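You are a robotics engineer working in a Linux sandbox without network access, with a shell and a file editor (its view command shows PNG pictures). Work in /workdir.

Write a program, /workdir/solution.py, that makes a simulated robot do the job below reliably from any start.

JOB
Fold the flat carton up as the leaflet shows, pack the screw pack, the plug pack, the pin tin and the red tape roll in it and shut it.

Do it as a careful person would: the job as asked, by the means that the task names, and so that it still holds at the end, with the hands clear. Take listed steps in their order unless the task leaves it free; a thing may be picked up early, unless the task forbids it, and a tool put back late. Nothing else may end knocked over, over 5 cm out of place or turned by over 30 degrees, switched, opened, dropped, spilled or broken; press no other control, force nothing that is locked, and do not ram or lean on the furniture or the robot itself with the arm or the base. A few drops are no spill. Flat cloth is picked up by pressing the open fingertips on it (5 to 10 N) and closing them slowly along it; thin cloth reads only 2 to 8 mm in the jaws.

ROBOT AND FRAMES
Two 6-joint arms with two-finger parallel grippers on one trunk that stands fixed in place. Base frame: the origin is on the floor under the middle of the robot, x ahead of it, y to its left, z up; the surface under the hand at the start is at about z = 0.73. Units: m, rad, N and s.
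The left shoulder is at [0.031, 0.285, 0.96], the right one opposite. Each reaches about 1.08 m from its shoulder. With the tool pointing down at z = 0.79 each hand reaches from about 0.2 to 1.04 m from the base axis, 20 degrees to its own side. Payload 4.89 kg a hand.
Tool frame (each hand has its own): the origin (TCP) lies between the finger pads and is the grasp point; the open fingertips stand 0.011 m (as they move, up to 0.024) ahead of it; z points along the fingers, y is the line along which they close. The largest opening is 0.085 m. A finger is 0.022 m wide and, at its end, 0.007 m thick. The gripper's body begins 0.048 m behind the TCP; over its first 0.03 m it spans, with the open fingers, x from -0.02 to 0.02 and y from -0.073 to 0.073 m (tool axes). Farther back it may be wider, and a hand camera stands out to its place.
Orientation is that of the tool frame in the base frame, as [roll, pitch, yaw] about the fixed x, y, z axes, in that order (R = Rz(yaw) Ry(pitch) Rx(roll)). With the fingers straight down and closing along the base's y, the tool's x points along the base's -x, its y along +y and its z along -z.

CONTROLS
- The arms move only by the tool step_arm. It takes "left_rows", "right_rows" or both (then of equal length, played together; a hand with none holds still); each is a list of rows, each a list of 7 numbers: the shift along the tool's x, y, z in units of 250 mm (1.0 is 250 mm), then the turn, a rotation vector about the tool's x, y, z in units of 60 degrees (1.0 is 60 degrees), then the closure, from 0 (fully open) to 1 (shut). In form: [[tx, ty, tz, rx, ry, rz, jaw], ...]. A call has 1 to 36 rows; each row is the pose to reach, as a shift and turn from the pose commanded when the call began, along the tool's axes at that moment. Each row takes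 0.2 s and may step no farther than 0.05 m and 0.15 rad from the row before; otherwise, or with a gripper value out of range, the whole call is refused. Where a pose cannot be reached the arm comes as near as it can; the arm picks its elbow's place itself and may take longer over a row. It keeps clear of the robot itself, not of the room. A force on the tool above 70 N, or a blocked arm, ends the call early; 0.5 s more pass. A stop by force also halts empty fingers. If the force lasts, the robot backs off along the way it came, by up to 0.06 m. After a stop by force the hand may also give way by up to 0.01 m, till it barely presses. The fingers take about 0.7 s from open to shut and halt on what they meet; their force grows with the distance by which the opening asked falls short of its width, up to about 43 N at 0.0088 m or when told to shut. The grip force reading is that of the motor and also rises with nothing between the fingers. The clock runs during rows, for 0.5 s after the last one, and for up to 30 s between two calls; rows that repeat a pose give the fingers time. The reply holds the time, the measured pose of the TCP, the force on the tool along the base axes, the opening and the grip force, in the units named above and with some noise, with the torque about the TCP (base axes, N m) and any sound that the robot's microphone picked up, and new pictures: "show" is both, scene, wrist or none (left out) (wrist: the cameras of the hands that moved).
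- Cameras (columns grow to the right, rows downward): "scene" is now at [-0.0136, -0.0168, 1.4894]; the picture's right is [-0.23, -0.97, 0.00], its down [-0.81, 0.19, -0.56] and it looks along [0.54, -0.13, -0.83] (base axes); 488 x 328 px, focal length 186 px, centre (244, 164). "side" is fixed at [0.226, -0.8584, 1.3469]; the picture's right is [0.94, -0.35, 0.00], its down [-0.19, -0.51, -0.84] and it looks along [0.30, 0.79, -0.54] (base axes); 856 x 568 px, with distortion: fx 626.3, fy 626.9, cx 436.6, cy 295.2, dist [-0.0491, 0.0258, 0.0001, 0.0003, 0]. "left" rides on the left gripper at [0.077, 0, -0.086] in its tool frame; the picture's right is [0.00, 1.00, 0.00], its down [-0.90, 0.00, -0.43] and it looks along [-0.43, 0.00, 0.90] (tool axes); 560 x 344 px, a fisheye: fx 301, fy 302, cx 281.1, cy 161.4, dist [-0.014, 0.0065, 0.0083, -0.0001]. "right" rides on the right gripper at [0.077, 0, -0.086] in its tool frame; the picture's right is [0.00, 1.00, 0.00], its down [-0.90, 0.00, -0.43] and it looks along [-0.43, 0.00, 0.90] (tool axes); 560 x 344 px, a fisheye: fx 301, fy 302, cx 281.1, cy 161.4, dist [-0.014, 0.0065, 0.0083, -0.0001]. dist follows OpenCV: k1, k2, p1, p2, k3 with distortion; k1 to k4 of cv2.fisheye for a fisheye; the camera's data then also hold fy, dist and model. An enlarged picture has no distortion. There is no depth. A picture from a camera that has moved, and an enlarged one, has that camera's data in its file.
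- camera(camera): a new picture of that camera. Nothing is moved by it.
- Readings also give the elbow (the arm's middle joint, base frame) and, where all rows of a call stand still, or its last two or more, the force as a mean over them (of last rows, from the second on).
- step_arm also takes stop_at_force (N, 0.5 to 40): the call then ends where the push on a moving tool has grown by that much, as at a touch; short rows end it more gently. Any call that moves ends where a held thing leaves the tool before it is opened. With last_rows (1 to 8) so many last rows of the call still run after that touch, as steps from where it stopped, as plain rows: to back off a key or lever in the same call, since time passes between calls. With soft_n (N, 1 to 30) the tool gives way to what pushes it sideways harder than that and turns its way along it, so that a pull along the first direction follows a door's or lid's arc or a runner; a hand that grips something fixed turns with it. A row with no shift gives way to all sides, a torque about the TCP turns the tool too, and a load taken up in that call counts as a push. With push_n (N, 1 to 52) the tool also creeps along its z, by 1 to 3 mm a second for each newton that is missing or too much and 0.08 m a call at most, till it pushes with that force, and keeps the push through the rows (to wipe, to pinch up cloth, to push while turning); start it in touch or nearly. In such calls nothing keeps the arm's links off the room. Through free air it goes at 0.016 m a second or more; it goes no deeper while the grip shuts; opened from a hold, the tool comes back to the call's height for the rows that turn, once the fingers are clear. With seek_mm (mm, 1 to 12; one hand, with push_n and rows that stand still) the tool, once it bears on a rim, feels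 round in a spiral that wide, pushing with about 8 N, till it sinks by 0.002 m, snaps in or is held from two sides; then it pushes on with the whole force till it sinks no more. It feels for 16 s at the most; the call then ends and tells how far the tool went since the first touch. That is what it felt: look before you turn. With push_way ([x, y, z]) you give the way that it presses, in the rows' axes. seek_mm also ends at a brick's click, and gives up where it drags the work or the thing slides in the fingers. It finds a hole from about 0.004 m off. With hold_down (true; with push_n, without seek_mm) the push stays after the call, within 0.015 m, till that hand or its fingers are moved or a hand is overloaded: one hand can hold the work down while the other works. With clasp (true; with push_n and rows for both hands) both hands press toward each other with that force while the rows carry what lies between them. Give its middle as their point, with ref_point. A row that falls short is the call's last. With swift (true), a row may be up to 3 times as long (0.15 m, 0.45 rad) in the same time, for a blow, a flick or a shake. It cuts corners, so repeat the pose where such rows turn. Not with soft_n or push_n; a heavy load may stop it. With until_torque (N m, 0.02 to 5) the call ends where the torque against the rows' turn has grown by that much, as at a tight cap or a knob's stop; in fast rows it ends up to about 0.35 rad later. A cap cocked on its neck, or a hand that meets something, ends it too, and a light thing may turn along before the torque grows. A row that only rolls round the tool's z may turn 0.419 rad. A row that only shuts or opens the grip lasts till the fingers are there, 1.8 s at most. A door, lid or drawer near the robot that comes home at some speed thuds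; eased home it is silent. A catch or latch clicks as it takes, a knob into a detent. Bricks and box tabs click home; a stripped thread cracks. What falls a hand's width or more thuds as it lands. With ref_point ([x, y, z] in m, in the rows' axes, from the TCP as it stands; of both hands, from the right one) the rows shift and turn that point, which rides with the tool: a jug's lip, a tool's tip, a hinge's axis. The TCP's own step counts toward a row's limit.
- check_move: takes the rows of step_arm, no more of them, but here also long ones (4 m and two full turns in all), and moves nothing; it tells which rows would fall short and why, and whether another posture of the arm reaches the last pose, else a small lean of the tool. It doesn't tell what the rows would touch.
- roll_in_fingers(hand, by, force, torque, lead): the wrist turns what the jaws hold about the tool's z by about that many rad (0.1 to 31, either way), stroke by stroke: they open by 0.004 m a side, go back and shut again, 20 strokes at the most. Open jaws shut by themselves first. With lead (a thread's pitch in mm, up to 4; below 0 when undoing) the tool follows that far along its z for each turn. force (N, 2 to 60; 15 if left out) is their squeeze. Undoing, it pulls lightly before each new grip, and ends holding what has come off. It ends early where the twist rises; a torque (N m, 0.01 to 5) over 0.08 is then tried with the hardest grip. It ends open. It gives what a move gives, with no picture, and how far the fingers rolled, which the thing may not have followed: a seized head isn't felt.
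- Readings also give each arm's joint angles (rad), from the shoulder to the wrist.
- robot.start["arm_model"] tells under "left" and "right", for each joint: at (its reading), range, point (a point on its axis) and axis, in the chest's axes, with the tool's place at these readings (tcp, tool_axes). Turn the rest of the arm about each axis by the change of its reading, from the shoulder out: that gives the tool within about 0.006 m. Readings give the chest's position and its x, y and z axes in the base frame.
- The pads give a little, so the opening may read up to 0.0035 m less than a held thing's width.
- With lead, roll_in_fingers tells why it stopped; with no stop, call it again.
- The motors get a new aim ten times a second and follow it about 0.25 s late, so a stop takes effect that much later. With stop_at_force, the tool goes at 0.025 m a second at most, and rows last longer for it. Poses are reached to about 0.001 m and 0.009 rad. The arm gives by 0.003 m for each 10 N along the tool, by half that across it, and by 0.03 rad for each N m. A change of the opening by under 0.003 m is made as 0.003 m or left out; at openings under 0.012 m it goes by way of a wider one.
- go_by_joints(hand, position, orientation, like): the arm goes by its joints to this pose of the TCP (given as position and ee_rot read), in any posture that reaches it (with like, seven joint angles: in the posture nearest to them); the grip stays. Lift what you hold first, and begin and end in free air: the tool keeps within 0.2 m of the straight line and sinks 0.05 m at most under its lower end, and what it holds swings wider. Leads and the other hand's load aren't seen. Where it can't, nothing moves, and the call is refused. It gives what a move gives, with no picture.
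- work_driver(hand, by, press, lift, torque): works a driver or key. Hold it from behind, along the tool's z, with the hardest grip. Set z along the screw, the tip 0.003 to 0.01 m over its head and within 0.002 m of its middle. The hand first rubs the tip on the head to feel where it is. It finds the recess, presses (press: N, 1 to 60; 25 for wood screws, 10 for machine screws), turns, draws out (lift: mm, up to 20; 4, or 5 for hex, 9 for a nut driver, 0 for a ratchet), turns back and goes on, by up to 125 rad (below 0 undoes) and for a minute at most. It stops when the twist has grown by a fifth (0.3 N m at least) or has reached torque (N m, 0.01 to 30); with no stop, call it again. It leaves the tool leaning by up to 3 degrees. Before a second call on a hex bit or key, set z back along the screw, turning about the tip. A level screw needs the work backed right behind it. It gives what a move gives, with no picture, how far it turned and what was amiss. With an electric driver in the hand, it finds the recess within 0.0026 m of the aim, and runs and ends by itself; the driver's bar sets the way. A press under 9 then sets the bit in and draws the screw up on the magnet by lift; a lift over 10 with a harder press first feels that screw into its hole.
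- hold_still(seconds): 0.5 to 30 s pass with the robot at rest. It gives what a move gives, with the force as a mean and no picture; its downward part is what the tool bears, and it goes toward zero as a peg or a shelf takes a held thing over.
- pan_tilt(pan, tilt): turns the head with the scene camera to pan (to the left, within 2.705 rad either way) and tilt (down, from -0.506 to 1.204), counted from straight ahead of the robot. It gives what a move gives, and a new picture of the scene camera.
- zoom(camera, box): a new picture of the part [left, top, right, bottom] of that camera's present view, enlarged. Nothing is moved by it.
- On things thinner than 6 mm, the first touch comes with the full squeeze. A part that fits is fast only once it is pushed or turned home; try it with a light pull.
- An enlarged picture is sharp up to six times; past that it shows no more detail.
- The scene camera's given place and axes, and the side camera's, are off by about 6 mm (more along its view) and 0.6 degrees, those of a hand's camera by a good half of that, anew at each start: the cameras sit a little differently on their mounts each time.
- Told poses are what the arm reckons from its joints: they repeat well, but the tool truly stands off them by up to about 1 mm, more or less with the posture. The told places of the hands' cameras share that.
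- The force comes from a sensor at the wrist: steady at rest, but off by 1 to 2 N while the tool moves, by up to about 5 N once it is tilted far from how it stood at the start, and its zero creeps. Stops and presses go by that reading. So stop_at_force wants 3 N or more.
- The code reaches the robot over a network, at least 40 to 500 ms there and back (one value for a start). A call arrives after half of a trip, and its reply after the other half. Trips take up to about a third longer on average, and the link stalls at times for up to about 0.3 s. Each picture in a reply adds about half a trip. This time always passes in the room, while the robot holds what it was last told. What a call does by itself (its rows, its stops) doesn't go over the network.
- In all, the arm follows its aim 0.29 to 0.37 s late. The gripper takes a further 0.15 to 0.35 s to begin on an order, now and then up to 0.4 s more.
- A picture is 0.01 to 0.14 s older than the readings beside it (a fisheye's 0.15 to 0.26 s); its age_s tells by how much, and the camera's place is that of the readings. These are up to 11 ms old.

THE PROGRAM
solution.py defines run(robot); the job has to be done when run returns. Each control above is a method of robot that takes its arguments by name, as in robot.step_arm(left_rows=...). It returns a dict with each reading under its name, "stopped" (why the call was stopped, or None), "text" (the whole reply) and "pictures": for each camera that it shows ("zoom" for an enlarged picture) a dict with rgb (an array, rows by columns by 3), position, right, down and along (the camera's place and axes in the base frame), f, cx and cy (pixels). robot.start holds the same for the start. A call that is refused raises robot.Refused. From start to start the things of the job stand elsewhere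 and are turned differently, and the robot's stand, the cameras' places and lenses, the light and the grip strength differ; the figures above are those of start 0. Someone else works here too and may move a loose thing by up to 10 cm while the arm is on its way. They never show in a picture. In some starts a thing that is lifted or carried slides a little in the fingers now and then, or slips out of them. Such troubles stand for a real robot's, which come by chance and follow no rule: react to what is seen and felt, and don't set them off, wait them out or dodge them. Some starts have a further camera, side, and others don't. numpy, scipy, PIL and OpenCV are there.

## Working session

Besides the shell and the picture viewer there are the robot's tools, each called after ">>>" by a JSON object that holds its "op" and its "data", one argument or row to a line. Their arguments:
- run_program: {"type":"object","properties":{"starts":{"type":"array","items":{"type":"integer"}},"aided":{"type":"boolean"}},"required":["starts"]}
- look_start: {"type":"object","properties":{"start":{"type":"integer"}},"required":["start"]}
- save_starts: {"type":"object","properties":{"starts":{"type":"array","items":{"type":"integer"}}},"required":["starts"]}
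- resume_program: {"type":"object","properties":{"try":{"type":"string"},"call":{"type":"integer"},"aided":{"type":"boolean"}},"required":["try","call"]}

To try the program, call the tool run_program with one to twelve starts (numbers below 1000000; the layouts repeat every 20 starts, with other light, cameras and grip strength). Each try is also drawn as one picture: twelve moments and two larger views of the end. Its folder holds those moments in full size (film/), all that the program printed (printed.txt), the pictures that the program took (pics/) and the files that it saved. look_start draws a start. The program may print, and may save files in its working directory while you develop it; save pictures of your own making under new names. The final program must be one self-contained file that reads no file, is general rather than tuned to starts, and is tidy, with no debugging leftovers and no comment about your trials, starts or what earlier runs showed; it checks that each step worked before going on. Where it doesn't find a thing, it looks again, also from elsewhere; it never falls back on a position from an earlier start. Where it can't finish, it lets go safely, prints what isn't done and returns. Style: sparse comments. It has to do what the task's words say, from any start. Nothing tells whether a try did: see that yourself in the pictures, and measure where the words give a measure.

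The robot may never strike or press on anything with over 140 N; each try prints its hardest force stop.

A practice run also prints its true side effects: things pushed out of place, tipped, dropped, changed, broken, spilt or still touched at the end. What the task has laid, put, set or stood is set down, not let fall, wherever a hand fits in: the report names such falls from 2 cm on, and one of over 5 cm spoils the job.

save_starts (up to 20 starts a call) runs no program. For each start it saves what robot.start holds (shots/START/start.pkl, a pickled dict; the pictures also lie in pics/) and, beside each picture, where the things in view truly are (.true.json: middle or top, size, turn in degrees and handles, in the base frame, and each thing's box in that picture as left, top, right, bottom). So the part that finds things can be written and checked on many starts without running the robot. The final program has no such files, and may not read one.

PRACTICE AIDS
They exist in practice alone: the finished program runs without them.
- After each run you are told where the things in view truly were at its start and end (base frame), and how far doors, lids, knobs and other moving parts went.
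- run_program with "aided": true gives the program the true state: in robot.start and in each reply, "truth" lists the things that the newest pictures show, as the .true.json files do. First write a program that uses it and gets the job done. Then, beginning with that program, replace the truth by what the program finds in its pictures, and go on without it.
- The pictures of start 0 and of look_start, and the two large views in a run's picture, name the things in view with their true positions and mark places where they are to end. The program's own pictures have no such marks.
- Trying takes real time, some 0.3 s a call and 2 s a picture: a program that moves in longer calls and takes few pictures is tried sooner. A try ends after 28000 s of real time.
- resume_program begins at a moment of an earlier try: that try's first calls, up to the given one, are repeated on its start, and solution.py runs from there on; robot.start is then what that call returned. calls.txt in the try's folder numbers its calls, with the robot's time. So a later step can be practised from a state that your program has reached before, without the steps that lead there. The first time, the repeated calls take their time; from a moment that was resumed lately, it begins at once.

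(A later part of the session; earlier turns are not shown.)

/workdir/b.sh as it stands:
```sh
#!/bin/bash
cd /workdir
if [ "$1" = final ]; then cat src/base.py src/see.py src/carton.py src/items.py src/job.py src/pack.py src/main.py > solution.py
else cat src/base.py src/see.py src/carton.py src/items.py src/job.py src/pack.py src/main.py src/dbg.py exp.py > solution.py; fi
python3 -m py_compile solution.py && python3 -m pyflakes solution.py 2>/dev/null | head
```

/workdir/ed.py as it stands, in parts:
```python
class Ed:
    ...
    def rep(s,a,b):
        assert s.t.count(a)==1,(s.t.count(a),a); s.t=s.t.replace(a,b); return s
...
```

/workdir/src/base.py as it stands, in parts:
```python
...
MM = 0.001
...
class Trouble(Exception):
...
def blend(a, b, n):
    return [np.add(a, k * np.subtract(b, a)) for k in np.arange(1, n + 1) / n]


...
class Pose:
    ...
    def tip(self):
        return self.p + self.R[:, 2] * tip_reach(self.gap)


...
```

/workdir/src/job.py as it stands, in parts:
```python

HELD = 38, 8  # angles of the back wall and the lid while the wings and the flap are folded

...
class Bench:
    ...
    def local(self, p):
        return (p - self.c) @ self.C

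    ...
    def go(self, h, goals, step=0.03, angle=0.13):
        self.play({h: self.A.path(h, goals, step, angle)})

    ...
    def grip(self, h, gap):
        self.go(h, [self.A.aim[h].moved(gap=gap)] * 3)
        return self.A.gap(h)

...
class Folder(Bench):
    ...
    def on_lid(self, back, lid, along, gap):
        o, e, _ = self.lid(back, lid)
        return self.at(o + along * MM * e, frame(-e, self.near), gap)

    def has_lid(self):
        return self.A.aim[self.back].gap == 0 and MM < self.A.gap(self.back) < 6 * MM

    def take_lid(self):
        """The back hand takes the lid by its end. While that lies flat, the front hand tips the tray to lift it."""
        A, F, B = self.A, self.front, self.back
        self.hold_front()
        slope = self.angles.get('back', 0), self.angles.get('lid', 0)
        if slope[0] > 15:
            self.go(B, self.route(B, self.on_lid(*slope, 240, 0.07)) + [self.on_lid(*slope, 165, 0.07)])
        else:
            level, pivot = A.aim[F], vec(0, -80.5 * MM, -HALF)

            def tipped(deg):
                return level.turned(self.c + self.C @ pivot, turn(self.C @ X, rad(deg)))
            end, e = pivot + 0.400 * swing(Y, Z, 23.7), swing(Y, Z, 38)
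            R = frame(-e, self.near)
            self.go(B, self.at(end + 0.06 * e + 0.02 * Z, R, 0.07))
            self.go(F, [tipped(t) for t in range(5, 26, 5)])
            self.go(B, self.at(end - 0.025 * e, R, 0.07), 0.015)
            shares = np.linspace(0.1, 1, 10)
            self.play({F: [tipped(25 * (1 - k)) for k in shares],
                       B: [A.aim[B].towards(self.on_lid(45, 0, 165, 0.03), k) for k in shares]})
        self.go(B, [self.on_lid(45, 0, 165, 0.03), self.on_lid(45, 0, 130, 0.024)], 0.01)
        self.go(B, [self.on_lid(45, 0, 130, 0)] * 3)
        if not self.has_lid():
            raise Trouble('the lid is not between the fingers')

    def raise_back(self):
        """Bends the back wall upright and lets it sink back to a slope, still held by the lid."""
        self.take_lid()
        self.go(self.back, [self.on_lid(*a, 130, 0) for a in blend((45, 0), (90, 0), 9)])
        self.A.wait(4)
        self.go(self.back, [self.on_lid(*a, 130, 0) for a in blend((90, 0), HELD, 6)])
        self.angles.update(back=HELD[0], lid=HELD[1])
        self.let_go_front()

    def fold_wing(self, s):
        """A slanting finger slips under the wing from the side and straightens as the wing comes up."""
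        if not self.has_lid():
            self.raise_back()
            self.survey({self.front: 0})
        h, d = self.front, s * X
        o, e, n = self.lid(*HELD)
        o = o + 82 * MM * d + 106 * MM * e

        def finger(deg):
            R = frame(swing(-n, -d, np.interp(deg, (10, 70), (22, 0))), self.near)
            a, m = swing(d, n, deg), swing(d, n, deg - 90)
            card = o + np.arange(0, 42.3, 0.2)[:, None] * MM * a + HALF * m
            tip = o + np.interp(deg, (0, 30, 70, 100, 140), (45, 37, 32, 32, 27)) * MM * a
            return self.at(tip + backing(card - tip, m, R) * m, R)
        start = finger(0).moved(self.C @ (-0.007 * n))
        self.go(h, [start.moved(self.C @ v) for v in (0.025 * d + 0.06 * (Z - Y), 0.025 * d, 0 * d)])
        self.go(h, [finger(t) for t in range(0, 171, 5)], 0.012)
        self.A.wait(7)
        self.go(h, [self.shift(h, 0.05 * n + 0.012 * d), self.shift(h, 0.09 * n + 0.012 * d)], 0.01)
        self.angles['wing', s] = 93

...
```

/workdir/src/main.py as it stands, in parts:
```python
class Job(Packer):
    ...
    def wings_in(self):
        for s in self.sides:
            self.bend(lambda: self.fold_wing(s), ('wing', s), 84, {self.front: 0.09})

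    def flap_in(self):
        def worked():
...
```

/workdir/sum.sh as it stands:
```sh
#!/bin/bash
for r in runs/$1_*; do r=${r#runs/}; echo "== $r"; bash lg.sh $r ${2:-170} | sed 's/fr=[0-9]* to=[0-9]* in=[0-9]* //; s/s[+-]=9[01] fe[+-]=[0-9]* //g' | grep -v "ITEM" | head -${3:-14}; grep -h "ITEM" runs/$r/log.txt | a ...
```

```bash
cd /workdir; cut -c1-220 runs/050*/log.txt | head -50
```

```text
#127 t=354 take_lid:860<raise_back:873 | B tip=[0.3, 333.3, 215.9] F=[1, 1, -1] gap=72.0
      snap #128 true-est=(0.1,0.5,0.2) fr=90 to=95 in=86 s+=91 fe+=90 be+=96 s-=91 fe-=90 be-=94
#129 t=357 take_lid:861<raise_back:873 | F tip=[-0.0, -86.0, 19.4] F=[0, 0, -1] gap=9.5
      snap #130 true-est=(-0.4,-8.6,0.2) tilt25 fr=90 to=95 in=86 s+=91 fe+=90 be+=96 s-=91 fe-=90 be-=94
#131 t=360 take_lid:862<raise_back:873 | B tip=[0.1, 265.9, 143.6] F=[1, 0, -2] gap=72.0
      snap #132 true-est=(-0.4,-8.6,0.2) tilt25 fr=90 to=95 in=86 s+=91 fe+=90 be+=96 s-=91 fe-=90 be-=94
#133 t=363 take_lid:864<raise_back:873 | F tip=[-0.3, -76.3, 20.2] F=[0, 0, 0] gap=9.5 | B tip=[0.5, 231.0, 152.0] F=[2, 0, 0] gap=30.5
      snap #134 true-est=(0.1,0.5,-0.8) tilt1 fr=90 to=94 in=86 li=13 fl=2 s+=91 fe+=90 be+=96 s-=91 fe-=90 be-=94
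#135 t=366 take_lid:866<raise_back:873 | B tip=[0.1, 206.5, 127.6] F=[1, -1, -1] gap=24.1
      snap #136 true-est=(0.1,0.5,-0.8) tilt1 fr=90 to=94 in=86 li=11 s+=91 fe+=90 be+=96 s-=91 fe-=90 be-=94
#137 t=368 take_lid:867<raise_back:873 | B tip=[-0.1, 207.0, 127.0] F=[1, -2, -1] gap=3.1
      snap #138 true-est=(0.2,-0.5,-0.8) tilt1 fr=90 to=94 in=86 li=8 s+=91 fe+=90 be+=96 s-=91 fe-=90 be-=94
#139 t=372 raise_back:874<attempt:1152 | B tip=[-0.9, 79.8, 180.1] F=[0, -2, 0] gap=2.8
      snap #140 true-est=(0.2,-0.5,-0.8) fr=90 to=94 in=86 li=5 s+=91 fe+=90 be+=96 s-=91 fe-=90 be-=94
#142 t=379 raise_back:876<attempt:1152 | B tip=[0.1, 208.3, 124.5] F=[1, 1, -1] gap=2.8
      snap #143 true-est=(0.1,0.5,-0.8) fr=90 to=94 in=86 li=4 s+=91 fe+=90 be+=96 s-=91 fe-=90 be-=94
#144 t=382 grip:538<let_go_front:832 | F tip=[-0.2, -76.1, 21.0] F=[0, -1, 0] gap=30.5
#145 t=384 let_go_front:833<raise_back:878 | F tip=[0.2, -76.1, 100.6] F=[0, -1, 1] gap=30.5
#146 t=387 look:569<look_over:586 | F tip=[-30.5, 30.2, 158.7] F=[0, -1, -1] gap=84.8
   SURVEY moved=(1.1,0.2,-0.3) share=0.97 be-=85 be+=86 ba=40 li=7 || true-est=(-0.9,0.3,-0.5) fr=89 to=93 in=86 ba=41 li=4 s+=91 fe+=90 be+=96 s-=90 fe-=90 be-=94
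#147 t=391 fold_wing:896 | F tip=[127.0, 214.7, 85.7] F=[0, 0, -1] gap=0.0
      snap #148 true-est=(-1.0,1.3,-0.5) fr=89 to=93 in=86 ba=41 li=4 s+=91 fe+=90 be+=96 s-=90 fe-=90 be-=94
#149 t=400 fold_wing:897 | F tip=[56.7, 185.2, 113.4] F=[-3, 3, -2] gap=0.0
      snap #150 true-est=(-3.9,0.1,-0.5) fr=89 to=93 in=86 ba=40 li=5 s+=91 fe+=90 be+=96 w+=166 s-=90 fe-=90 be-=94
#152 t=411 fold_wing:899 | F tip=[68.0, 121.5, 174.9] F=[0, 0, -1] gap=0.0
      snap #153 true-est=(-1.9,0.2,-0.5) fr=89 to=93 in=86 ba=41 li=4 s+=91 fe+=90 be+=96 w+=99 s-=90 fe-=90 be-=94
#154 t=415 look:569<look_over:586 | F tip=[-30.4, 89.8, 158.7] F=[0, 0, 0] gap=85.0
   SURVEY moved=(-0.6,-0.0,-0.0) share=0.93 w+=101 be-=85 be+=86 ba=40 li=5 || true-est=(-1.3,0.2,-0.5) fr=89 to=93 in=86 ba=41 li=4 s+=91 fe+=90 be+=96 w+=99 s-=90 fe-=90 be-=94
#155 t=420 fold_wing:896 | F tip=[-126.6, 214.4, 85.7] F=[-1, 0, -1] gap=0.0
      snap #156 true-est=(-1.4,1.2,-0.5) fr=89 to=93 in=86 ba=41 li=4 s+=91 fe+=90 be+=96 w+=99 s-=90 fe-=90 be-=94
#157 t=428 fold_wing:897 | F tip=[-56.0, 185.9, 113.3] F=[2, 2, -3] gap=0.0
      snap #158 true-est=(2.6,1.5,0.5) fr=89 to=93 in=86 ba=41 li=4 s+=91 fe+=90 be+=96 w+=99 s-=90 fe-=90 be-=94 w-=166
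#160 t=440 fold_wing:899 | F tip=[-67.5, 122.3, 175.3] F=[0, 0, -1] gap=0.0
      snap #161 true-est=(0.6,1.3,0.5) fr=89 to=93 in=86 ba=41 li=4 s+=91 fe+=90 be+=96 w+=99 s-=90 fe-=90 be-=94 w-=100
#162 t=444 look:569<look_over:586 | F tip=[-30.1, 89.9, 158.7] F=[0, -1, 0] gap=85.0
   SURVEY moved=(1.4,0.0,0.3) share=0.99 w-=93 w+=100 be-=85 be+=86 ba=41 li=4 || true-est=(-1.8,1.3,-0.8) fr=89 to=93 in=86 ba=41 li=4 s+=91 fe+=90 be+=96 w+=99 s-=90 fe-=90 be-=94 w-=100
END true-est=(-1.8,1.3,-0.8) fr=89 to=93 in=86 ba=41 li=4 s+=91 fe+=90 be+=96 w+=99 s-=90 fe-=90 be-=94 w-=100 scre=[-10, 384, 9],0 plug=[76, 489, 9],0 pin =[149, -201, 8],0 red =[14, -180, 8],0
```

```bash
cd /workdir; for r in 049_start10 049_start7 049_start19 049_start8 044_start9 043_start4; do echo == $r; n=$(grep -n "let_go_front:[0-9]*<raise_back" runs/$r/log.txt | tail -1 | cut -d: -f1); sed -n "$((n-8)),$((n+16))p" runs/$r/log.txt | grep -E "SURVEY|take_lid|raise_back" | sed 's/stops so far.*//; s/fr=[0-9]* to=[0-9]* in=[0-9]* //; s/s[+-]=9[01] fe[+-]=[0-9]* //g; s/be[+-]=[0-9]* //g' | cut -c1-170; done
```

```text
== 049_start10
#129 t=340 take_lid:854<raise_back:866 | F tip=[-0.6, -84.5, 19.9] F=[0, 0, 0] gap=9.6
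#130 t=343 take_lid:855<raise_back:866 | B tip=[-0.2, 266.2, 144.4] F=[-1, -1, 1] gap=72.0
#131 t=346 take_lid:857<raise_back:866 | F tip=[-0.5, -75.1, 20.4] F=[0, 1, 0] gap=9.6 | B tip=[0.2, 231.3, 151.9] F=[-1, 0, 3] gap=30.3
#132 t=348 take_lid:859<raise_back:866 | B tip=[0.4, 206.1, 127.6] F=[0, -2, 1] gap=23.7
#133 t=350 take_lid:860<raise_back:866 | B tip=[-0.0, 207.7, 126.9] F=[-1, -4, 2] gap=3.3
#134 t=352 raise_back:867<attempt:1145 | B tip=[0.9, 80.2, 180.0] F=[1, -3, 0] gap=3.3
#136 t=359 raise_back:869<attempt:1145 | B tip=[-0.2, 208.8, 125.0] F=[-2, 0, 0] gap=2.7
#138 t=363 let_go_front:826<raise_back:871 | F tip=[-0.6, -74.8, 100.6] F=[0, 0, 0] gap=30.3
   SURVEY moved=(-0.0,-0.1,0.4) share=0.97 ba=39 li=6 || true-est=(0.4,1.2,0.3) ba=40 li=6 be-=94
   SURVEY moved=(0.3,-1.0,0.1) share=0.85 w-=91 ba=38 li=7 || true-est=(0.2,2.2,0.2) ba=40 li=6 w-=97
   SURVEY moved=(-0.5,0.2,-0.0) share=0.94 w+=95 w-=93 ba=37 li=8 || true-est=(0.7,2.0,0.3) ba=40 li=6 w+=96 w-=97
== 049_start7
#138 t=336 take_lid:854<raise_back:866 | F tip=[-0.2, -84.1, 20.7] F=[0, 0, -1] gap=9.6 
#139 t=338 take_lid:855<raise_back:866 | B tip=[-0.3, 265.1, 143.2] F=[1, 0, -2] gap=69.9 
#140 t=341 take_lid:857<raise_back:866 | F tip=[-0.2, -74.7, 20.6] F=[2, 0, -2] gap=9.6 | B tip=[-0.3, 231.2, 151.9] F=[1, 0, 0] gap=29.6 
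#141 t=343 take_lid:859<raise_back:866 | B tip=[-0.1, 206.3, 127.2] F=[1, -1, -1] gap=24.1 
#142 t=344 take_lid:860<raise_back:866 | B tip=[-0.2, 207.6, 127.1] F=[1, -4, -1] gap=3.5 oF=[1, 3, -3] 
#143 t=347 raise_back:867<attempt:1145 | B tip=[0.3, 80.1, 180.8] F=[0, -3, -3] gap=3.2 oF=[1, 3, -3] 
#145 t=353 raise_back:869<attempt:1145 | B tip=[-0.4, 209.5, 125.5] F=[1, -2, -4] gap=2.9 oF=[1, 5, -2] 
#147 t=357 let_go_front:826<raise_back:871 | F tip=[0.3, -74.3, 101.3] F=[0, 0, 0] gap=30.4 
   SURVEY moved=(0.3,-2.8,0.5) share=0.97 ba=36 li=8 || true-est=(-0.1,1.2,-0.1) ba=37 li=9 be-=94
   SURVEY moved=(-0.9,-0.7,-0.3) share=0.86 w-=93 ba=36 li=9 || true-est=(-0.2,1.9,0.2) ba=37 li=9 w-=93
   SURVEY moved=(-0.2,0.5,-0.0) share=0.94 w+=125 w-=93 ba=35 li=10 || true-est=(0.0,1.4,0.2) ba=37 li=9 w+=93 w-=93
== 049_start19
#128 t=357 take_lid:854<raise_back:866 | F tip=[-0.3, -85.6, 19.8] F=[0, 0, -1] gap=9.5
#129 t=359 take_lid:855<raise_back:866 | B tip=[0.2, 265.8, 143.8] F=[1, 0, -1] gap=72.0
#130 t=362 take_lid:857<raise_back:866 | F tip=[-0.1, -76.1, 20.3] F=[0, 1, 0] gap=9.5 | B tip=[0.3, 231.3, 151.9] F=[1, -1, 0] gap=30.5
#131 t=364 take_lid:859<raise_back:866 | B tip=[0.0, 205.6, 126.9] F=[2, -1, -1] gap=23.5
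#132 t=366 take_lid:860<raise_back:866 | B tip=[-0.1, 207.2, 126.3] F=[2, -3, -1] gap=3.9
#133 t=369 raise_back:867<attempt:1145 | B tip=[-0.6, 80.4, 180.8] F=[0, -4, -4] gap=3.9
#135 t=376 raise_back:869<attempt:1145 | B tip=[0.3, 209.8, 126.0] F=[2, -4, -4] gap=3.1 oF=[0, 4, -1]
#137 t=380 let_go_front:826<raise_back:871 | F tip=[-0.3, -76.7, 100.6] F=[0, 0, 0] gap=30.5
   SURVEY moved=(-0.8,-6.2,-0.2) share=0.96 ba=33 li=7 || true-est=(-0.8,1.5,-0.6) tilt1 ba=32 li=14 be-=94
   SURVEY moved=(0.2,-0.6,-0.0) share=0.84 w+=81 ba=32 li=9 || true-est=(-2.0,2.1,-0.6) tilt1 ba=33 li=13 w+=92 be-=94
   SURVEY moved=(0.2,0.1,-0.0) share=0.84 w+=82 ba=31 li=10 || true-est=(-2.2,2.0,-0.5) tilt1 ba=33 li=13 w+=93 be-=94
== 049_start8
#138 t=367 take_lid:854<raise_back:866 | F tip=[1.0, -85.4, 19.5] F=[-1, 0, -1] gap=9.5 
#139 t=369 take_lid:855<raise_back:866 | B tip=[-0.2, 265.9, 144.2] F=[0, 0, -4] gap=70.0 
#140 t=372 take_lid:857<raise_back:866 | F tip=[0.7, -76.0, 19.9] F=[-1, 1, -1] gap=9.5 | B tip=[-0.4, 231.1, 151.8] F=[0, 0, -3] gap=30.1 
#141 t=374 take_lid:859<raise_back:866 | B tip=[0.1, 206.4, 127.1] F=[1, 0, -4] gap=23.9 
#142 t=376 take_lid:860<raise_back:866 | B tip=[0.1, 208.1, 126.6] F=[0, -3, -4] gap=3.6 
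#143 t=379 raise_back:867<attempt:1145 | B tip=[0.2, 80.0, 181.4] F=[0, -3, -5] gap=3.6 
#145 t=386 raise_back:869<attempt:1145 | B tip=[-0.3, 209.9, 125.5] F=[1, -2, -6] gap=2.9 
#147 t=389 let_go_front:826<raise_back:871 | F tip=[0.3, -75.8, 100.6] F=[0, 0, 0] gap=30.4 
   SURVEY moved=(-0.1,-4.7,0.1) share=0.88 ba=35 li=7 || true-est=(-0.0,1.0,-0.1) ba=34 li=12 be-=94
   SURVEY moved=(0.9,-0.8,0.2) share=0.85 w-=89 ba=34 li=9 || true-est=(-0.0,0.8,-0.3) ba=34 li=12 w-=92
   SURVEY moved=(-0.8,0.3,-0.0) share=0.95 w+=130 w-=92 ba=33 li=13 || true-est=(-0.1,1.6,-0.3) ba=34 li=12 w+=93 w-=92
== 044_start9
#129 t=318 take_lid:826<raise_back:838 | F tip=[0.6, -85.8, 19.2] F=[-1, -1, 0] gap=9.6
#130 t=320 take_lid:827<raise_back:838 | B tip=[-0.0, 265.4, 143.1] F=[-1, -1, 0] gap=69.1
#131 t=323 take_lid:829<raise_back:838 | F tip=[0.0, -76.6, 20.2] F=[0, 0, -1] gap=9.6 | B tip=[0.5, 230.5, 152.0] F=[-1, -2, 2] gap=30.0
#132 t=325 take_lid:831<raise_back:838 | B tip=[-0.0, 205.8, 127.1] F=[-1, -2, 1] gap=24.5
#133 t=327 take_lid:832<raise_back:838 | B tip=[-0.0, 206.2, 126.7] F=[-1, -4, 0] gap=3.1
#134 t=329 raise_back:839<attempt:1070 | B tip=[0.1, 79.8, 180.6] F=[1, -2, 0] gap=2.9
#136 t=336 raise_back:841<attempt:1070 | B tip=[-0.4, 208.4, 125.0] F=[-1, 0, 0] gap=2.9
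#138 t=339 let_go_front:798<raise_back:843 | F tip=[0.9, -76.0, 100.8] F=[0, -1, 0] gap=30.5
   SURVEY moved=(1.3,-0.7,0.1) share=0.84 ba=39 li=7 || true-est=(-0.3,1.0,-0.1) ba=41 li=4 s+=92 fe+=90 s-=92 fe-=90 be-=95
   SURVEY moved=(0.1,0.5,0.1) share=0.85 w-=99 ba=40 li=6 || true-est=(-0.3,0.5,-0.2) ba=41 li=4 s+=92 fe+=90 s-=92 fe-=90 w-=96
   SURVEY moved=(-0.4,-0.0,-0.2) share=0.92 w+=120 w-=99 ba=40 li=7 || true-est=(-0.9,0.2,-0.0) ba=40 li=5 s+=92 fe+=90 w+=97 s-=92 fe-=90 w-=96
== 043_start4
#128 t=369 take_lid:818<raise_back:830 | F tip=[0.3, -85.9, 19.5] F=[0, 0, 0] gap=9.6
#129 t=372 take_lid:819<raise_back:830 | B tip=[0.3, 266.4, 144.4] F=[1, 1, 0] gap=70.3
#130 t=375 take_lid:821<raise_back:830 | F tip=[0.1, -75.8, 20.5] F=[0, 2, -1] gap=9.6 | B tip=[-0.0, 231.3, 152.6] F=[1, 0, 0] gap=29.6
#131 t=377 take_lid:823<raise_back:830 | B tip=[0.0, 207.3, 127.9] F=[1, -1, 0] gap=24.4
#132 t=380 take_lid:824<raise_back:830 | B tip=[0.2, 207.2, 127.7] F=[1, -2, -1] gap=3.3
#133 t=382 raise_back:831<attempt:1062 | B tip=[0.2, 79.4, 180.1] F=[1, -1, -1] gap=3.3
#135 t=390 raise_back:833<attempt:1062 | B tip=[-0.3, 208.7, 125.3] F=[1, 4, 0] gap=3.0
#137 t=394 let_go_front:790<raise_back:835 | F tip=[0.6, -75.4, 100.9] F=[0, 0, 0] gap=30.3
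   SURVEY moved=(0.2,0.2,-0.0) share=0.97 ba=38 li=8 || true-est=(-0.0,0.7,-0.3) li=4 be-=94
   SURVEY moved=(1.5,-0.6,0.3) share=0.96 w-=95 ba=38 li=7 || true-est=(-0.6,1.5,-0.6) ba=40 li=5 w-=97
   SURVEY moved=(-0.9,0.4,-0.1) share=0.97 w+=95 w-=95 ba=39 li=7 || true-est=(-0.6,0.9,-0.5) ba=40 li=5 w+=98 w-=97
```

```bash
cd /workdir; cat ed.py; python3 - <<'E'
from ed import Ed
with Ed('src/job.py') as e:
    e.rep("""        self.go(B, [self.on_lid(45, 0, 165, 0.03), self.on_lid(45, 0, 130, 0.024)], 0.01)
        self.go(B, [self.on_lid(45, 0, 130, 0)] * 3)
        if not self.has_lid():
            raise Trouble('the lid is not between the fingers')
""","""        self.go(B, [self.on_lid(45, 0, 165, 0.03), self.on_lid(45, 0, 127, 0.024)], 0.01)
        self.go(B, [self.on_lid(45, 0, 127, 0)] * 3 + [self.on_lid(45, 0, 130, 0)])  # pulls the lid's crease straight
        if not self.has_lid():
            raise Trouble('the lid is not between the fingers')
""")
    e.rep("""        self.go(self.back, [self.on_lid(*a, 130, 0) for a in blend((90, 0), HELD, 6)])
""","""        self.go(self.back, [self.on_lid(*a, 130, 0) for a in blend((90, 0), HELD, 6)])
        for gap in (0.01, 0):
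            self.grip(self.back, gap)
""")
    e.rep("""        o = o + 82 * MM * d + 106 * MM * e
""","""        o = o + 82 * MM * d + 106 * MM * e + (self.local(self.A.aim[self.back].tip()) - o) @ n * n
""")
    e.rep("HELD = 38, 8 ","HELD = 40, 5 ")
with Ed('src/main.py') as e:
    e.rep("""('wing', s), 84, {self.front: 0.09})
""","""('wing', s), 84, {self.front: 0.09})
            self.angles['wing', s] = min(self.angles['wing', s], 99)
""")
E
echo "" > exp.py; bash b.sh
```

```text
class Ed:
    def __init__(s,path): s.path=path; s.t=open(path).read()
    def rep(s,a,b):
        assert s.t.count(a)==1,(s.t.count(a),a); s.t=s.t.replace(a,b); return s
    def between(s,a,b,new):
        i=s.t.index(a); j=s.t.index(b,i) if b else len(s.t); s.t=s.t[:i]+new+s.t[j:]; return s
    def __enter__(s): return s
    def __exit__(s,*a):
        if a[0] is None: open(s.path,'w').write(s.t)
```

>>> {"op": "run_program", "data": {
  "starts": [8,19,3,5,6,11],
  "aided": true
}}

```text
start 8: the program ran to its end; ended at 836 s after 276 calls; force stops 0; side effects: none; picture: runs/051_start8/film.png
truly, at the start (base frame, m): flat carton middle [0.622, 0.014, 0.743], turned -177.0 degrees; screw pack middle [0.792, 0.316, 0.752], turned -107.0 degrees; flat carton inside top [0.622, 0.013, 0.745], turned -177.0 degrees; plug pack middle [0.661, 0.405, 0.749], turned 74.0 degrees; pin tin middle [0.814, -0.297, 0.751], turned 162.0 degrees; red tape roll middle [0.655, -0.367, 0.751], turned -39.0 degrees; flat carton left lid wing middle [0.735, -0.186, 0.743], turned to 0.0 degrees (shut 90.0, open 0.0); flat carton lid middle [0.633, -0.189, 0.743], turned to 0.0 degrees (shut 90.0, open 0.0); flat carton lid flap middle [0.639, -0.283, 0.743],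 turned to 0.0 degrees (shut 90.0, open 0.0); flat carton left back ear middle [0.739, -0.083, 0.743], turned to 0.0 degrees (shut 90.0, open 0.0); flat carton back wall middle [0.628, -0.09, 0.743], turned to -0.0 degrees (shut 90.0, open 0.0); flat carton right lid wing middle [0.533, -0.198, 0.743], turned to 0.0 degrees (shut 90.0, open 0.0); flat carton inner wall middle [0.612, 0.175, 0.743], turned to 0.0 degrees (shut 90.0, open 0.0); flat carton board middle [0.657, -0.009, 0.736], turned -87.0 degrees; flat carton right back ear middle [0.516, -0.096, 0.743], turned to 0.0 degrees (shut 90.0, open 0.0); flat carton wall top middle [0.614, 0.147, 0.743], turned to -0.0 degrees (shut 90.0, open 0.0)
truly, at the end (base frame, m): flat carton middle [0.622, 0.013, 0.743], turned -176.0 degrees; flat carton inside top [0.622, 0.011, 0.745], turned -176.0 degrees; plug pack middle [0.587, -0.022, 0.755], turned -86.0 degrees; pin tin middle [0.655, -0.016, 0.754], turned -103.0 degrees; red tape roll middle [0.59, 0.038, 0.754], turned 55.0 degrees; flat carton right back ear middle [0.569, -0.067, 0.768], turned to 89.5 degrees (shut 90.0, open 0.0); flat carton right front ear middle [0.56, 0.084, 0.768], turned to 89.6 degrees (shut 90.0, open 0.0); flat carton wall top middle [0.616, 0.088, 0.794], turned to 89.1 degrees (shut 90.0, open 0.0); flat carton front wall middle [0.616, 0.092, 0.769], turned to 89.4 degrees (shut 90.0, open 0.0); flat carton back wall middle [0.627, -0.067, 0.769], turned to 87.6 degrees (shut 90.0, open 0.0); flat carton inner wall middle [0.616, 0.085, 0.769], turned to 90.1 degrees (shut 90.0, open 0.0); flat carton lid flap middle [0.617, 0.08, 0.768], turned to 85.3 degrees (shut 90.0, open 0.0); flat carton right lid wing middle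 [0.543, 0.002, 0.772], turned to 97.7 degrees (shut 90.0, open 0.0); flat carton left front ear middle [0.673, 0.093, 0.768], turned to 89.6 degrees (shut 90.0, open 0.0); flat carton right side middle [0.536, 0.006, 0.769], turned to 91.4 degrees (shut 90.0, open 0.0); flat carton left back ear middle [0.685, -0.059, 0.768], turned to 89.5 degrees (shut 90.0, open 0.0)
truly, parts that move: flat carton left lid wing turns from 90 (shut) to 0 (open) degrees: 0 at the start, 0 to 165.1 on the way, 97.2 at the end; flat carton lid turns from 90 (shut) to 0 (open) degrees: 0 at the start, -0.9 to 94.4 on the way, 94.4 at the end; flat carton lid flap turns from 90 (shut) to 0 (open) degrees: 0 at the start, -2.9 to 114.4 on the way, 85.3 at the end; flat carton left back ear turns from 90 (shut) to 0 (open) degrees: 0 at the start, -68 to 159.9 on the way, 89.5 at the end; flat carton back wall turns from 90 (shut) to 0 (open) degrees: -0 at the start, -0 to 90.6 on the way, 87.6 at the end; flat carton right lid wing turns from 90 (shut) to 0 (open) degrees: 0 at the start, 0 to 165.9 on the way, 97.7 at the end; flat carton inner wall turns from 90 (shut) to 0 (open) degrees: 0 at the start, 0 to 108.8 on the way, 90.1 at the end; flat carton right back ear turns from 90 (shut) to 0 (open) degrees: 0 at the start, -70.2 to 160.7 on the way, 89.5 at the end
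Trying again: the plug pack slipped
Trying again: the red tape roll has moved
The carton is folded, packed and shut.

start 19: the program ran to its end; ended at 772 s after 249 calls; force stops 0; side effects: none; picture: runs/051_start19/film.png
truly, at the start (base frame, m): flat carton middle [0.486, -0.125, 0.743], turned -3.0 degrees; screw pack middle [0.498, 0.26, 0.752], turned -108.0 degrees; flat carton inside top [0.486, -0.124, 0.745], turned -3.0 degrees; plug pack middle [0.59, 0.36, 0.752], turned 68.0 degrees; pin tin middle [0.624, -0.333, 0.751], turned 38.0 degrees; red tape roll middle [0.513, -0.385, 0.751], turned -146.0 degrees; flat carton inner wall middle [0.476, -0.286, 0.743], turned to 0.0 degrees (shut 90.0, open 0.0); flat carton wall top middle [0.478, -0.258, 0.743], turned to -0.0 degrees (shut 90.0, open 0.0); flat carton front wall middle [0.48, -0.229, 0.743], turned to -0.0 degrees (shut 90.0, open 0.0); flat carton right front ear middle [0.591, -0.236, 0.743], turned to -0.0 degrees (shut 90.0, open 0.0); flat carton left front ear middle [0.368, -0.224, 0.743], turned to -0.0 degrees (shut 90.0, open 0.0); flat carton lid flap middle [0.502, 0.172, 0.743], turned to 0.0 degrees (shut 90.0, open 0.0); flat carton right side middle [0.597, -0.132, 0.743], turned to -0.0 degrees (shut 90.0, open 0.0); flat carton lid middle [0.497, 0.078, 0.743], turned to 0.0 degrees (shut 90.0, open 0.0); flat carton right lid wing middle [0.598, 0.075, 0.743], turned to 0.0 degrees (shut 90.0, open 0.0); flat carton left side middle [0.374, -0.119, 0.743], turned to -0.0 degrees (shut 90.0, open 0.0)
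truly, at the end (base frame, m): flat carton middle [0.485, -0.123, 0.743], turned -3.0 degrees; screw pack middle [0.448, -0.151, 0.755], turned 88.0 degrees; flat carton inside top [0.485, -0.122, 0.745], turned -3.0 degrees; plug pack middle [0.522, -0.094, 0.755], turned -92.0 degrees; pin tin middle [0.455, -0.091, 0.754], turned 142.0 degrees; red tape roll middle [0.515, -0.155, 0.754], turned -43.0 degrees; flat carton wall top middle [0.481, -0.199, 0.793], turned to 90.7 degrees (shut 90.0, open 0.0); flat carton left back ear middle [0.43, -0.045, 0.768], turned to 89.5 degrees (shut 90.0, open 0.0); flat carton back wall middle [0.489, -0.043, 0.769], turned to 87.7 degrees (shut 90.0, open 0.0); flat carton front wall middle [0.481, -0.203, 0.769], turned to 89.4 degrees (shut 90.0, open 0.0); flat carton left front ear middle [0.424, -0.196, 0.768], turned to 89.6 degrees (shut 90.0, open 0.0); flat carton inner wall middle [0.481, -0.195, 0.769], turned to 88.5 degrees (shut 90.0, open 0.0); flat carton right front ear middle [0.537, -0.202, 0.768], turned to 89.6 degrees (shut 90.0, open 0.0); flat carton lid flap middle [0.481, -0.191, 0.766], turned to 84.8 degrees (shut 90.0, open 0.0); flat carton right back ear middle [0.546, -0.05, 0.768], turned to 89.5 degrees (shut 90.0, open 0.0); flat carton board middle [0.541, -0.036, 0.736], turned -89.0 degrees
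truly, parts that move: flat carton inner wall turns from 90 (shut) to 0 (open) degrees: 0 at the start, 0 to 109.1 on the way, 88.5 at the end; flat carton wall top turns from 90 (shut) to 0 (open) degrees: -0 at the start, -0 to 98.4 on the way, 90.7 at the end; flat carton front wall turns from 90 (shut) to 0 (open) degrees: -0 at the start, -0.1 to 90.7 on the way, 89.4 at the end; flat carton right front ear turns from 90 (shut) to 0 (open) degrees: -0 at the start, -69.7 to 159.1 on the way, 89.6 at the end; flat carton left front ear turns from 90 (shut) to 0 (open) degrees: -0 at the start, -70.3 to 157.2 on the way, 89.6 at the end; flat carton lid flap turns from 90 (shut) to 0 (open) degrees: 0 at the start, -3.1 to 113.8 on the way, 84.8 at the end; flat carton right side turns from 90 (shut) to 0 (open) degrees: -0 at the start, -0 to 158.1 on the way, 91.3 at the end; flat carton lid turns from 90 (shut) to 0 (open) degrees: 0 at the start, -1 to 94.9 on the way, 94.9 at the end
The carton is folded, packed and shut.

start 3: the program ran to its end; ended at 750 s after 249 calls; force stops 0; side effects: none; picture: runs/051_start3/film.png
truly, at the start (base frame, m): flat carton middle [0.614, 0.056, 0.743], turned 179.0 degrees; screw pack middle [0.797, 0.322, 0.749], turned -135.0 degrees; flat carton inside top [0.614, 0.055, 0.745], turned 179.0 degrees; plug pack middle [0.584, 0.297, 0.752], turned -38.0 degrees; pin tin middle [0.777, -0.283, 0.751], turned -156.0 degrees; red tape roll middle [0.652, -0.309, 0.751], turned 100.0 degrees; flat carton inner wall middle [0.615, 0.217, 0.743], turned to 0.0 degrees (shut 90.0, open 0.0); flat carton wall top middle [0.615, 0.189, 0.743], turned to -0.0 degrees (shut 90.0, open 0.0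); flat carton left front ear middle [0.726, 0.16, 0.743], turned to -0.0 degrees (shut 90.0, open 0.0); flat carton front wall middle [0.615, 0.161, 0.743], turned to -0.0 degrees (shut 90.0, open 0.0); flat carton right front ear middle [0.503, 0.162, 0.743], turned to -0.0 degrees (shut 90.0, open 0.0); flat carton right lid wing middle [0.511, -0.149, 0.743], turned to 0.0 degrees (shut 90.0, open 0.0); flat carton left side middle [0.725, 0.055, 0.743], turned to 0.0 degrees (shut 90.0, open 0.0); flat carton lid flap middle [0.611, -0.241, 0.743], turned to 0.0 degrees (shut 90.0, open 0.0); flat carton lid middle [0.612, -0.147, 0.743], turned to 0.0 degrees (shut 90.0, open 0.0); flat carton right back ear middle [0.501, -0.046, 0.743], turned to 0.0 degrees (shut 90.0, open 0.0)
truly, at the end (base frame, m): flat carton middle [0.616, 0.055, 0.743], turned 180.0 degrees; screw pack middle [0.652, 0.084, 0.755], turned 89.0 degrees; flat carton inside top [0.616, 0.053, 0.745], turned 180.0 degrees; plug pack middle [0.579, 0.021, 0.755], turned -90.0 degrees; pin tin middle [0.647, 0.023, 0.754], turned -67.0 degrees; red tape roll middle [0.585, 0.082, 0.754], turned -171.0 degrees; flat carton right front ear middle [0.559, 0.131, 0.768], turned to 89.6 degrees (shut 90.0, open 0.0); flat carton right back ear middle [0.558, -0.021, 0.768], turned to 89.5 degrees (shut 90.0, open 0.0); flat carton wall top middle [0.616, 0.131, 0.794], turned to 90.3 degrees (shut 90.0, open 0.0); flat carton front wall middle [0.616, 0.134, 0.769], turned to 89.4 degrees (shut 90.0, open 0.0); flat carton back wall middle [0.616, -0.025, 0.769], turned to 87.6 degrees (shut 90.0, open 0.0); flat carton inner wall middle [0.616, 0.127, 0.769], turned to 88.9 degrees (shut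 90.0, open 0.0); flat carton lid flap middle [0.616, 0.123, 0.767], turned to 85.0 degrees (shut 90.0, open 0.0); flat carton left front ear middle [0.673, 0.131, 0.768], turned to 89.6 degrees (shut 90.0, open 0.0); flat carton board middle [0.623, -0.015, 0.736], turned -91.0 degrees; flat carton left back ear middle [0.674, -0.021, 0.768], turned to 89.5 degrees (shut 90.0, open 0.0)
truly, parts that move: flat carton inner wall turns from 90 (shut) to 0 (open) degrees: 0 at the start, 0 to 109.2 on the way, 88.9 at the end; flat carton wall top turns from 90 (shut) to 0 (open) degrees: -0 at the start, -0 to 98.4 on the way, 90.3 at the end; flat carton left front ear turns from 90 (shut) to 0 (open) degrees: -0 at the start, -71 to 155.7 on the way, 89.6 at the end; flat carton front wall turns from 90 (shut) to 0 (open) degrees: -0 at the start, -0 to 90.8 on the way, 89.4 at the end; flat carton right front ear turns from 90 (shut) to 0 (open) degrees: -0 at the start, -70.2 to 157.4 on the way, 89.6 at the end; flat carton right lid wing turns from 90 (shut) to 0 (open) degrees: 0 at the start, 0 to 165.6 on the way, 97.6 at the end; flat carton left side turns from 90 (shut) to 0 (open) degrees: 0 at the start, 0 to 158.5 on the way, 91.3 at the end; flat carton lid flap turns from 90 (shut) to 0 (open) degrees: 0 at the start, -3.1 to 114.7 on the way, 85 at the end
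The carton is folded, packed and shut.

start 5: the program ran to its end; ended at 466 s after 169 calls; force stops 0; side effects: none; picture: runs/051_start5/film.png
truly, at the start (base frame, m): flat carton middle [0.599, 0.039, 0.743], turned 180.0 degrees; screw pack middle [0.776, 0.333, 0.751], turned 72.0 degrees; flat carton inside top [0.599, 0.037, 0.745], turned 180.0 degrees; plug pack middle [0.614, 0.364, 0.752], turned -36.0 degrees; pin tin middle [0.713, -0.332, 0.751], turned -106.0 degrees; red tape roll middle [0.581, -0.331, 0.751], turned 38.0 degrees; flat carton lid middle [0.598, -0.164, 0.743], turned to 0.0 degrees (shut 90.0, open 0.0); flat carton lid flap middle [0.598, -0.259, 0.743], turned to 0.0 degrees (shut 90.0, open 0.0); flat carton left lid wing middle [0.699, -0.168, 0.743], turned to 0.0 degrees (shut 90.0, open 0.0); flat carton inner wall middle [0.6, 0.2, 0.743], turned to 0.0 degrees (shut 90.0, open 0.0); flat carton wall top middle [0.6, 0.172, 0.743], turned to 0.0 degrees (shut 90.0, open 0.0); flat carton back wall middle [0.599, -0.065, 0.743], turned to -0.0 degrees (shut 90.0, open 0.0); flat carton right lid wing middle [0.497, -0.167, 0.743], turned to 0.0 degrees (shut 90.0, open 0.0); flat carton left back ear middle [0.71, -0.065, 0.743], turned to 0.0 degrees (shut 90.0, open 0.0); flat carton front wall middle [0.6, 0.143, 0.743], turned to -0.0 degrees (shut 90.0, open 0.0); flat carton right front ear middle [0.488, 0.145, 0.743], turned to -0.0 degrees (shut 90.0, open 0.0)
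truly, at the end (base frame, m): flat carton middle [0.599, 0.036, 0.743], turned 180.0 degrees; screw pack middle [0.781, 0.332, 0.749], turned 76.0 degrees; flat carton inside top [0.599, 0.034, 0.745], turned 180.0 degrees; plug pack middle [0.614, 0.364, 0.752], turned -36.0 degrees; pin tin middle [0.713, -0.332, 0.751], turned -106.0 degrees; red tape roll middle [0.581, -0.331, 0.751], turned 38.0 degrees; flat carton lid flap middle [0.599, -0.203, 0.892], turned to -0.5 degrees (shut 90.0, open 0.0); flat carton right lid wing middle [0.498, -0.138, 0.828], turned to -0.0 degrees (shut 90.0, open 0.0); flat carton lid middle [0.599, -0.136, 0.825], turned to 9.8 degrees (shut 90.0, open 0.0); flat carton left lid wing middle [0.677, -0.125, 0.841], turned to 101.0 degrees (shut 90.0, open 0.0); flat carton right front ear middle [0.543, 0.112, 0.768], turned to 89.6 degrees (shut 90.0, open 0.0); flat carton right back ear middle [0.541, -0.038, 0.768], turned to 93.9 degrees (shut 90.0, open 0.0); flat carton wall top middle [0.6, 0.112, 0.793], turned to 91.3 degrees (shut 90.0, open 0.0); flat carton back wall middle [0.599, -0.064, 0.758], turned to 35.5 degrees (shut 90.0, open 0.0); flat carton front wall middle [0.6, 0.115, 0.769], turned to 89.4 degrees (shut 90.0, open 0.0); flat carton inner wall middle [0.6, 0.108, 0.769], turned to 87.9 degrees (shut 90.0, open 0.0)
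truly, parts that move: flat carton lid turns from 90 (shut) to 0 (open) degrees: 0 at the start, -0.9 to 27.3 on the way, 9.8 at the end; flat carton lid flap turns from 90 (shut) to 0 (open) degrees: 0 at the start, -4.1 to 2.4 on the way, -0.5 at the end; flat carton left lid wing turns from 90 (shut) to 0 (open) degrees: 0 at the start, 0 to 168.2 on the way, 101 at the end; flat carton inner wall turns from 90 (shut) to 0 (open) degrees: 0 at the start, 0 to 108.5 on the way, 87.9 at the end; flat carton wall top turns from 90 (shut) to 0 (open) degrees: 0 at the start, 0 to 98.4 on the way, 91.3 at the end; flat carton back wall turns from 90 (shut) to 0 (open) degrees: -0 at the start, -0.1 to 36.2 on the way, 35.5 at the end; flat carton right lid wing turns from 90 (shut) to 0 (open) degrees: 0 at the start, 0 to 0 on the way, -0 at the end; flat carton left back ear turns from 90 (shut) to 0 (open) degrees: 0 at the start, -69.5 to 161.7 on the way, 94.4 at the end
Stopped: it did not work in several tries. Not done: fold the lid's wings, fold the lid's flap, pack the four

start 6: the program ran to its end; ended at 720 s after 252 calls; force stops 0; side effects: none; picture: runs/051_start6/film.png
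truly, at the start (base frame, m): flat carton middle [0.598, 0.053, 0.743], turned -178.0 degrees; screw pack middle [0.721, 0.245, 0.752], turned -174.0 degrees; flat carton inside top [0.598, 0.051, 0.745], turned -178.0 degrees; plug pack middle [0.732, 0.402, 0.748], turned -21.0 degrees; pin tin middle [0.744, -0.388, 0.751], turned -132.0 degrees; red tape roll middle [0.718, -0.251, 0.751], turned 77.0 degrees; flat carton inner wall middle [0.591, 0.213, 0.743], turned to 0.0 degrees (shut 90.0, open 0.0); flat carton lid flap middle [0.61, -0.245, 0.743], turned to 0.0 degrees (shut 90.0, open 0.0); flat carton wall top middle [0.592, 0.185, 0.743], turned to -0.0 degrees (shut 90.0, open 0.0); flat carton front wall middle [0.594, 0.157, 0.743], turned to -0.0 degrees (shut 90.0, open 0.0); flat carton left lid wing middle [0.707, -0.149, 0.743], turned to 0.0 degrees (shut 90.0, open 0.0); flat carton left front ear middle [0.705, 0.162, 0.743], turned to -0.0 degrees (shut 90.0, open 0.0); flat carton lid middle [0.606, -0.15, 0.743], turned to 0.0 degrees (shut 90.0, open 0.0); flat carton right front ear middle [0.482, 0.153, 0.743], turned to -0.0 degrees (shut 90.0, open 0.0); flat carton right lid wing middle [0.505, -0.158, 0.743], turned to 0.0 degrees (shut 90.0, open 0.0); flat carton left side middle [0.709, 0.057, 0.743], turned to 0.0 degrees (shut 90.0, open 0.0)
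truly, at the end (base frame, m): flat carton middle [0.6, 0.053, 0.743], turned -178.0 degrees; screw pack middle [0.637, 0.084, 0.755], turned 92.0 degrees; flat carton inside top [0.6, 0.051, 0.745], turned -178.0 degrees; plug pack middle [0.565, 0.021, 0.755], turned -89.0 degrees; pin tin middle [0.633, 0.022, 0.754], turned -55.0 degrees; red tape roll middle [0.568, 0.083, 0.754], turned -175.0 degrees; flat carton right back ear middle [0.544, -0.025, 0.768], turned to 89.5 degrees (shut 90.0, open 0.0); flat carton right front ear middle [0.541, 0.127, 0.768], turned to 89.6 degrees (shut 90.0, open 0.0); flat carton wall top middle [0.598, 0.129, 0.793], turned to 90.8 degrees (shut 90.0, open 0.0); flat carton back wall middle [0.602, -0.027, 0.769], turned to 87.7 degrees (shut 90.0, open 0.0); flat carton front wall middle [0.597, 0.132, 0.769], turned to 89.4 degrees (shut 90.0, open 0.0); flat carton inner wall middle [0.598, 0.125, 0.769], turned to 88.4 degrees (shut 90.0, open 0.0); flat carton lid flap middle [0.598, 0.121, 0.767], turned to 85.0 degrees (shut 90.0, open 0.0); flat carton left front ear middle [0.655, 0.131, 0.768], turned to 89.6 degrees (shut 90.0, open 0.0); flat carton board middle [0.611, -0.018, 0.736], turned -88.0 degrees; flat carton left back ear middle [0.661, -0.021, 0.768], turned to 89.5 degrees (shut 90.0, open 0.0)
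truly, parts that move: flat carton inner wall turns from 90 (shut) to 0 (open) degrees: 0 at the start, 0 to 108.9 on the way, 88.4 at the end; flat carton lid flap turns from 90 (shut) to 0 (open) degrees: 0 at the start, -1.1 to 115.9 on the way, 85 at the end; flat carton wall top turns from 90 (shut) to 0 (open) degrees: -0 at the start, -0 to 98.3 on the way, 90.8 at the end; flat carton front wall turns from 90 (shut) to 0 (open) degrees: -0 at the start, -0 to 90.9 on the way, 89.4 at the end; flat carton left lid wing turns from 90 (shut) to 0 (open) degrees: 0 at the start, 0 to 166.9 on the way, 98 at the end; flat carton left front ear turns from 90 (shut) to 0 (open) degrees: -0 at the start, -70.3 to 156.5 on the way, 89.6 at the end; flat carton lid turns from 90 (shut) to 0 (open) degrees: 0 at the start, -1 to 94.7 on the way, 94.7 at the end; flat carton right front ear turns from 90 (shut) to 0 (open) degrees: -0 at the start, -70.5 to 156.1 on the way, 89.6 at the end
The carton is folded, packed and shut.

start 11: the program ran to its end; ended at 727 s after 246 calls; force stops 0; side effects: none; picture: runs/051_start11/film.png
truly, at the start (base frame, m): flat carton middle [0.488, -0.123, 0.743], turned -13.0 degrees; screw pack middle [0.604, 0.305, 0.752], turned -3.0 degrees; flat carton inside top [0.488, -0.122, 0.745], turned -13.0 degrees; plug pack middle [0.469, 0.301, 0.752], turned 34.0 degrees; pin tin middle [0.622, -0.355, 0.751], turned 140.0 degrees; red tape roll middle [0.489, -0.437, 0.751], turned 87.0 degrees; flat carton leaflet middle [0.813, 0.097, 0.863], turned -89.0 degrees; flat carton lid flap middle [0.556, 0.166, 0.743], turned to 0.0 degrees (shut 90.0, open 0.0); flat carton right front ear middle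 [0.572, -0.251, 0.743], turned to -0.0 degrees (shut 90.0, open 0.0); flat carton inner wall middle [0.451, -0.28, 0.743], turned to 0.0 degrees (shut 90.0, open 0.0); flat carton wall top middle [0.458, -0.253, 0.743], turned to -0.0 degrees (shut 90.0, open 0.0); flat carton right lid wing middle [0.634, 0.054, 0.743], turned to 0.0 degrees (shut 90.0, open 0.0); flat carton front wall middle [0.464, -0.225, 0.743], turned to -0.0 degrees (shut 90.0, open 0.0); flat carton lid middle [0.535, 0.074, 0.743], turned to 0.0 degrees (shut 90.0, open 0.0); flat carton right side middle [0.597, -0.149, 0.743], turned to 0.0 degrees (shut 90.0, open 0.0); flat carton left front ear middle [0.355, -0.2, 0.743], turned to -0.0 degrees (shut 90.0, open 0.0)
truly, at the end (base frame, m): flat carton middle [0.491, -0.122, 0.743], turned -13.0 degrees; screw pack middle [0.448, -0.143, 0.755], turned -103.0 degrees; flat carton inside top [0.492, -0.12, 0.745], turned -13.0 degrees; plug pack middle [0.533, -0.102, 0.755], turned -102.0 degrees; pin tin middle [0.467, -0.084, 0.754], turned -142.0 degrees; red tape roll middle [0.516, -0.156, 0.754], turned 164.0 degrees; flat carton wall top middle [0.474, -0.196, 0.794], turned to 90.4 degrees (shut 90.0, open 0.0); flat carton left back ear middle [0.451, -0.034, 0.768], turned to 89.5 degrees (shut 90.0, open 0.0); flat carton front wall middle [0.473, -0.199, 0.769], turned to 89.4 degrees (shut 90.0, open 0.0); flat carton right front ear middle [0.53, -0.208, 0.768], turned to 89.6 degrees (shut 90.0, open 0.0); flat carton back wall middle [0.509, -0.043, 0.769], turned to 87.6 degrees (shut 90.0, open 0.0); flat carton inner wall middle [0.475, -0.192, 0.769], turned to 88.8 degrees (shut 90.0, open 0.0); flat carton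 lid flap middle [0.476, -0.187, 0.767], turned to 85.0 degrees (shut 90.0, open 0.0); flat carton left front ear middle [0.419, -0.183, 0.768], turned to 89.6 degrees (shut 90.0, open 0.0); flat carton right back ear middle [0.565, -0.061, 0.768], turned to 89.5 degrees (shut 90.0, open 0.0); flat carton board middle [0.506, -0.052, 0.736], turned -93.0 degrees
truly, parts that move: flat carton lid flap turns from 90 (shut) to 0 (open) degrees: 0 at the start, -1.3 to 114.9 on the way, 85 at the end; flat carton right front ear turns from 90 (shut) to 0 (open) degrees: -0 at the start, -72.2 to 157.5 on the way, 89.6 at the end; flat carton inner wall turns from 90 (shut) to 0 (open) degrees: 0 at the start, 0 to 111.3 on the way, 88.8 at the end; flat carton wall top turns from 90 (shut) to 0 (open) degrees: -0 at the start, -0 to 98.4 on the way, 90.4 at the end; flat carton right lid wing turns from 90 (shut) to 0 (open) degrees: 0 at the start, 0 to 167.7 on the way, 98.8 at the end; flat carton front wall turns from 90 (shut) to 0 (open) degrees: -0 at the start, -0 to 90.7 on the way, 89.4 at the end; flat carton lid turns from 90 (shut) to 0 (open) degrees: 0 at the start, -1 to 94.7 on the way, 94.7 at the end; flat carton right side turns from 90 (shut) to 0 (open) degrees: 0 at the start, 0 to 158.9 on the way, 90.5 at the end
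The carton is folded, packed and shut.
```

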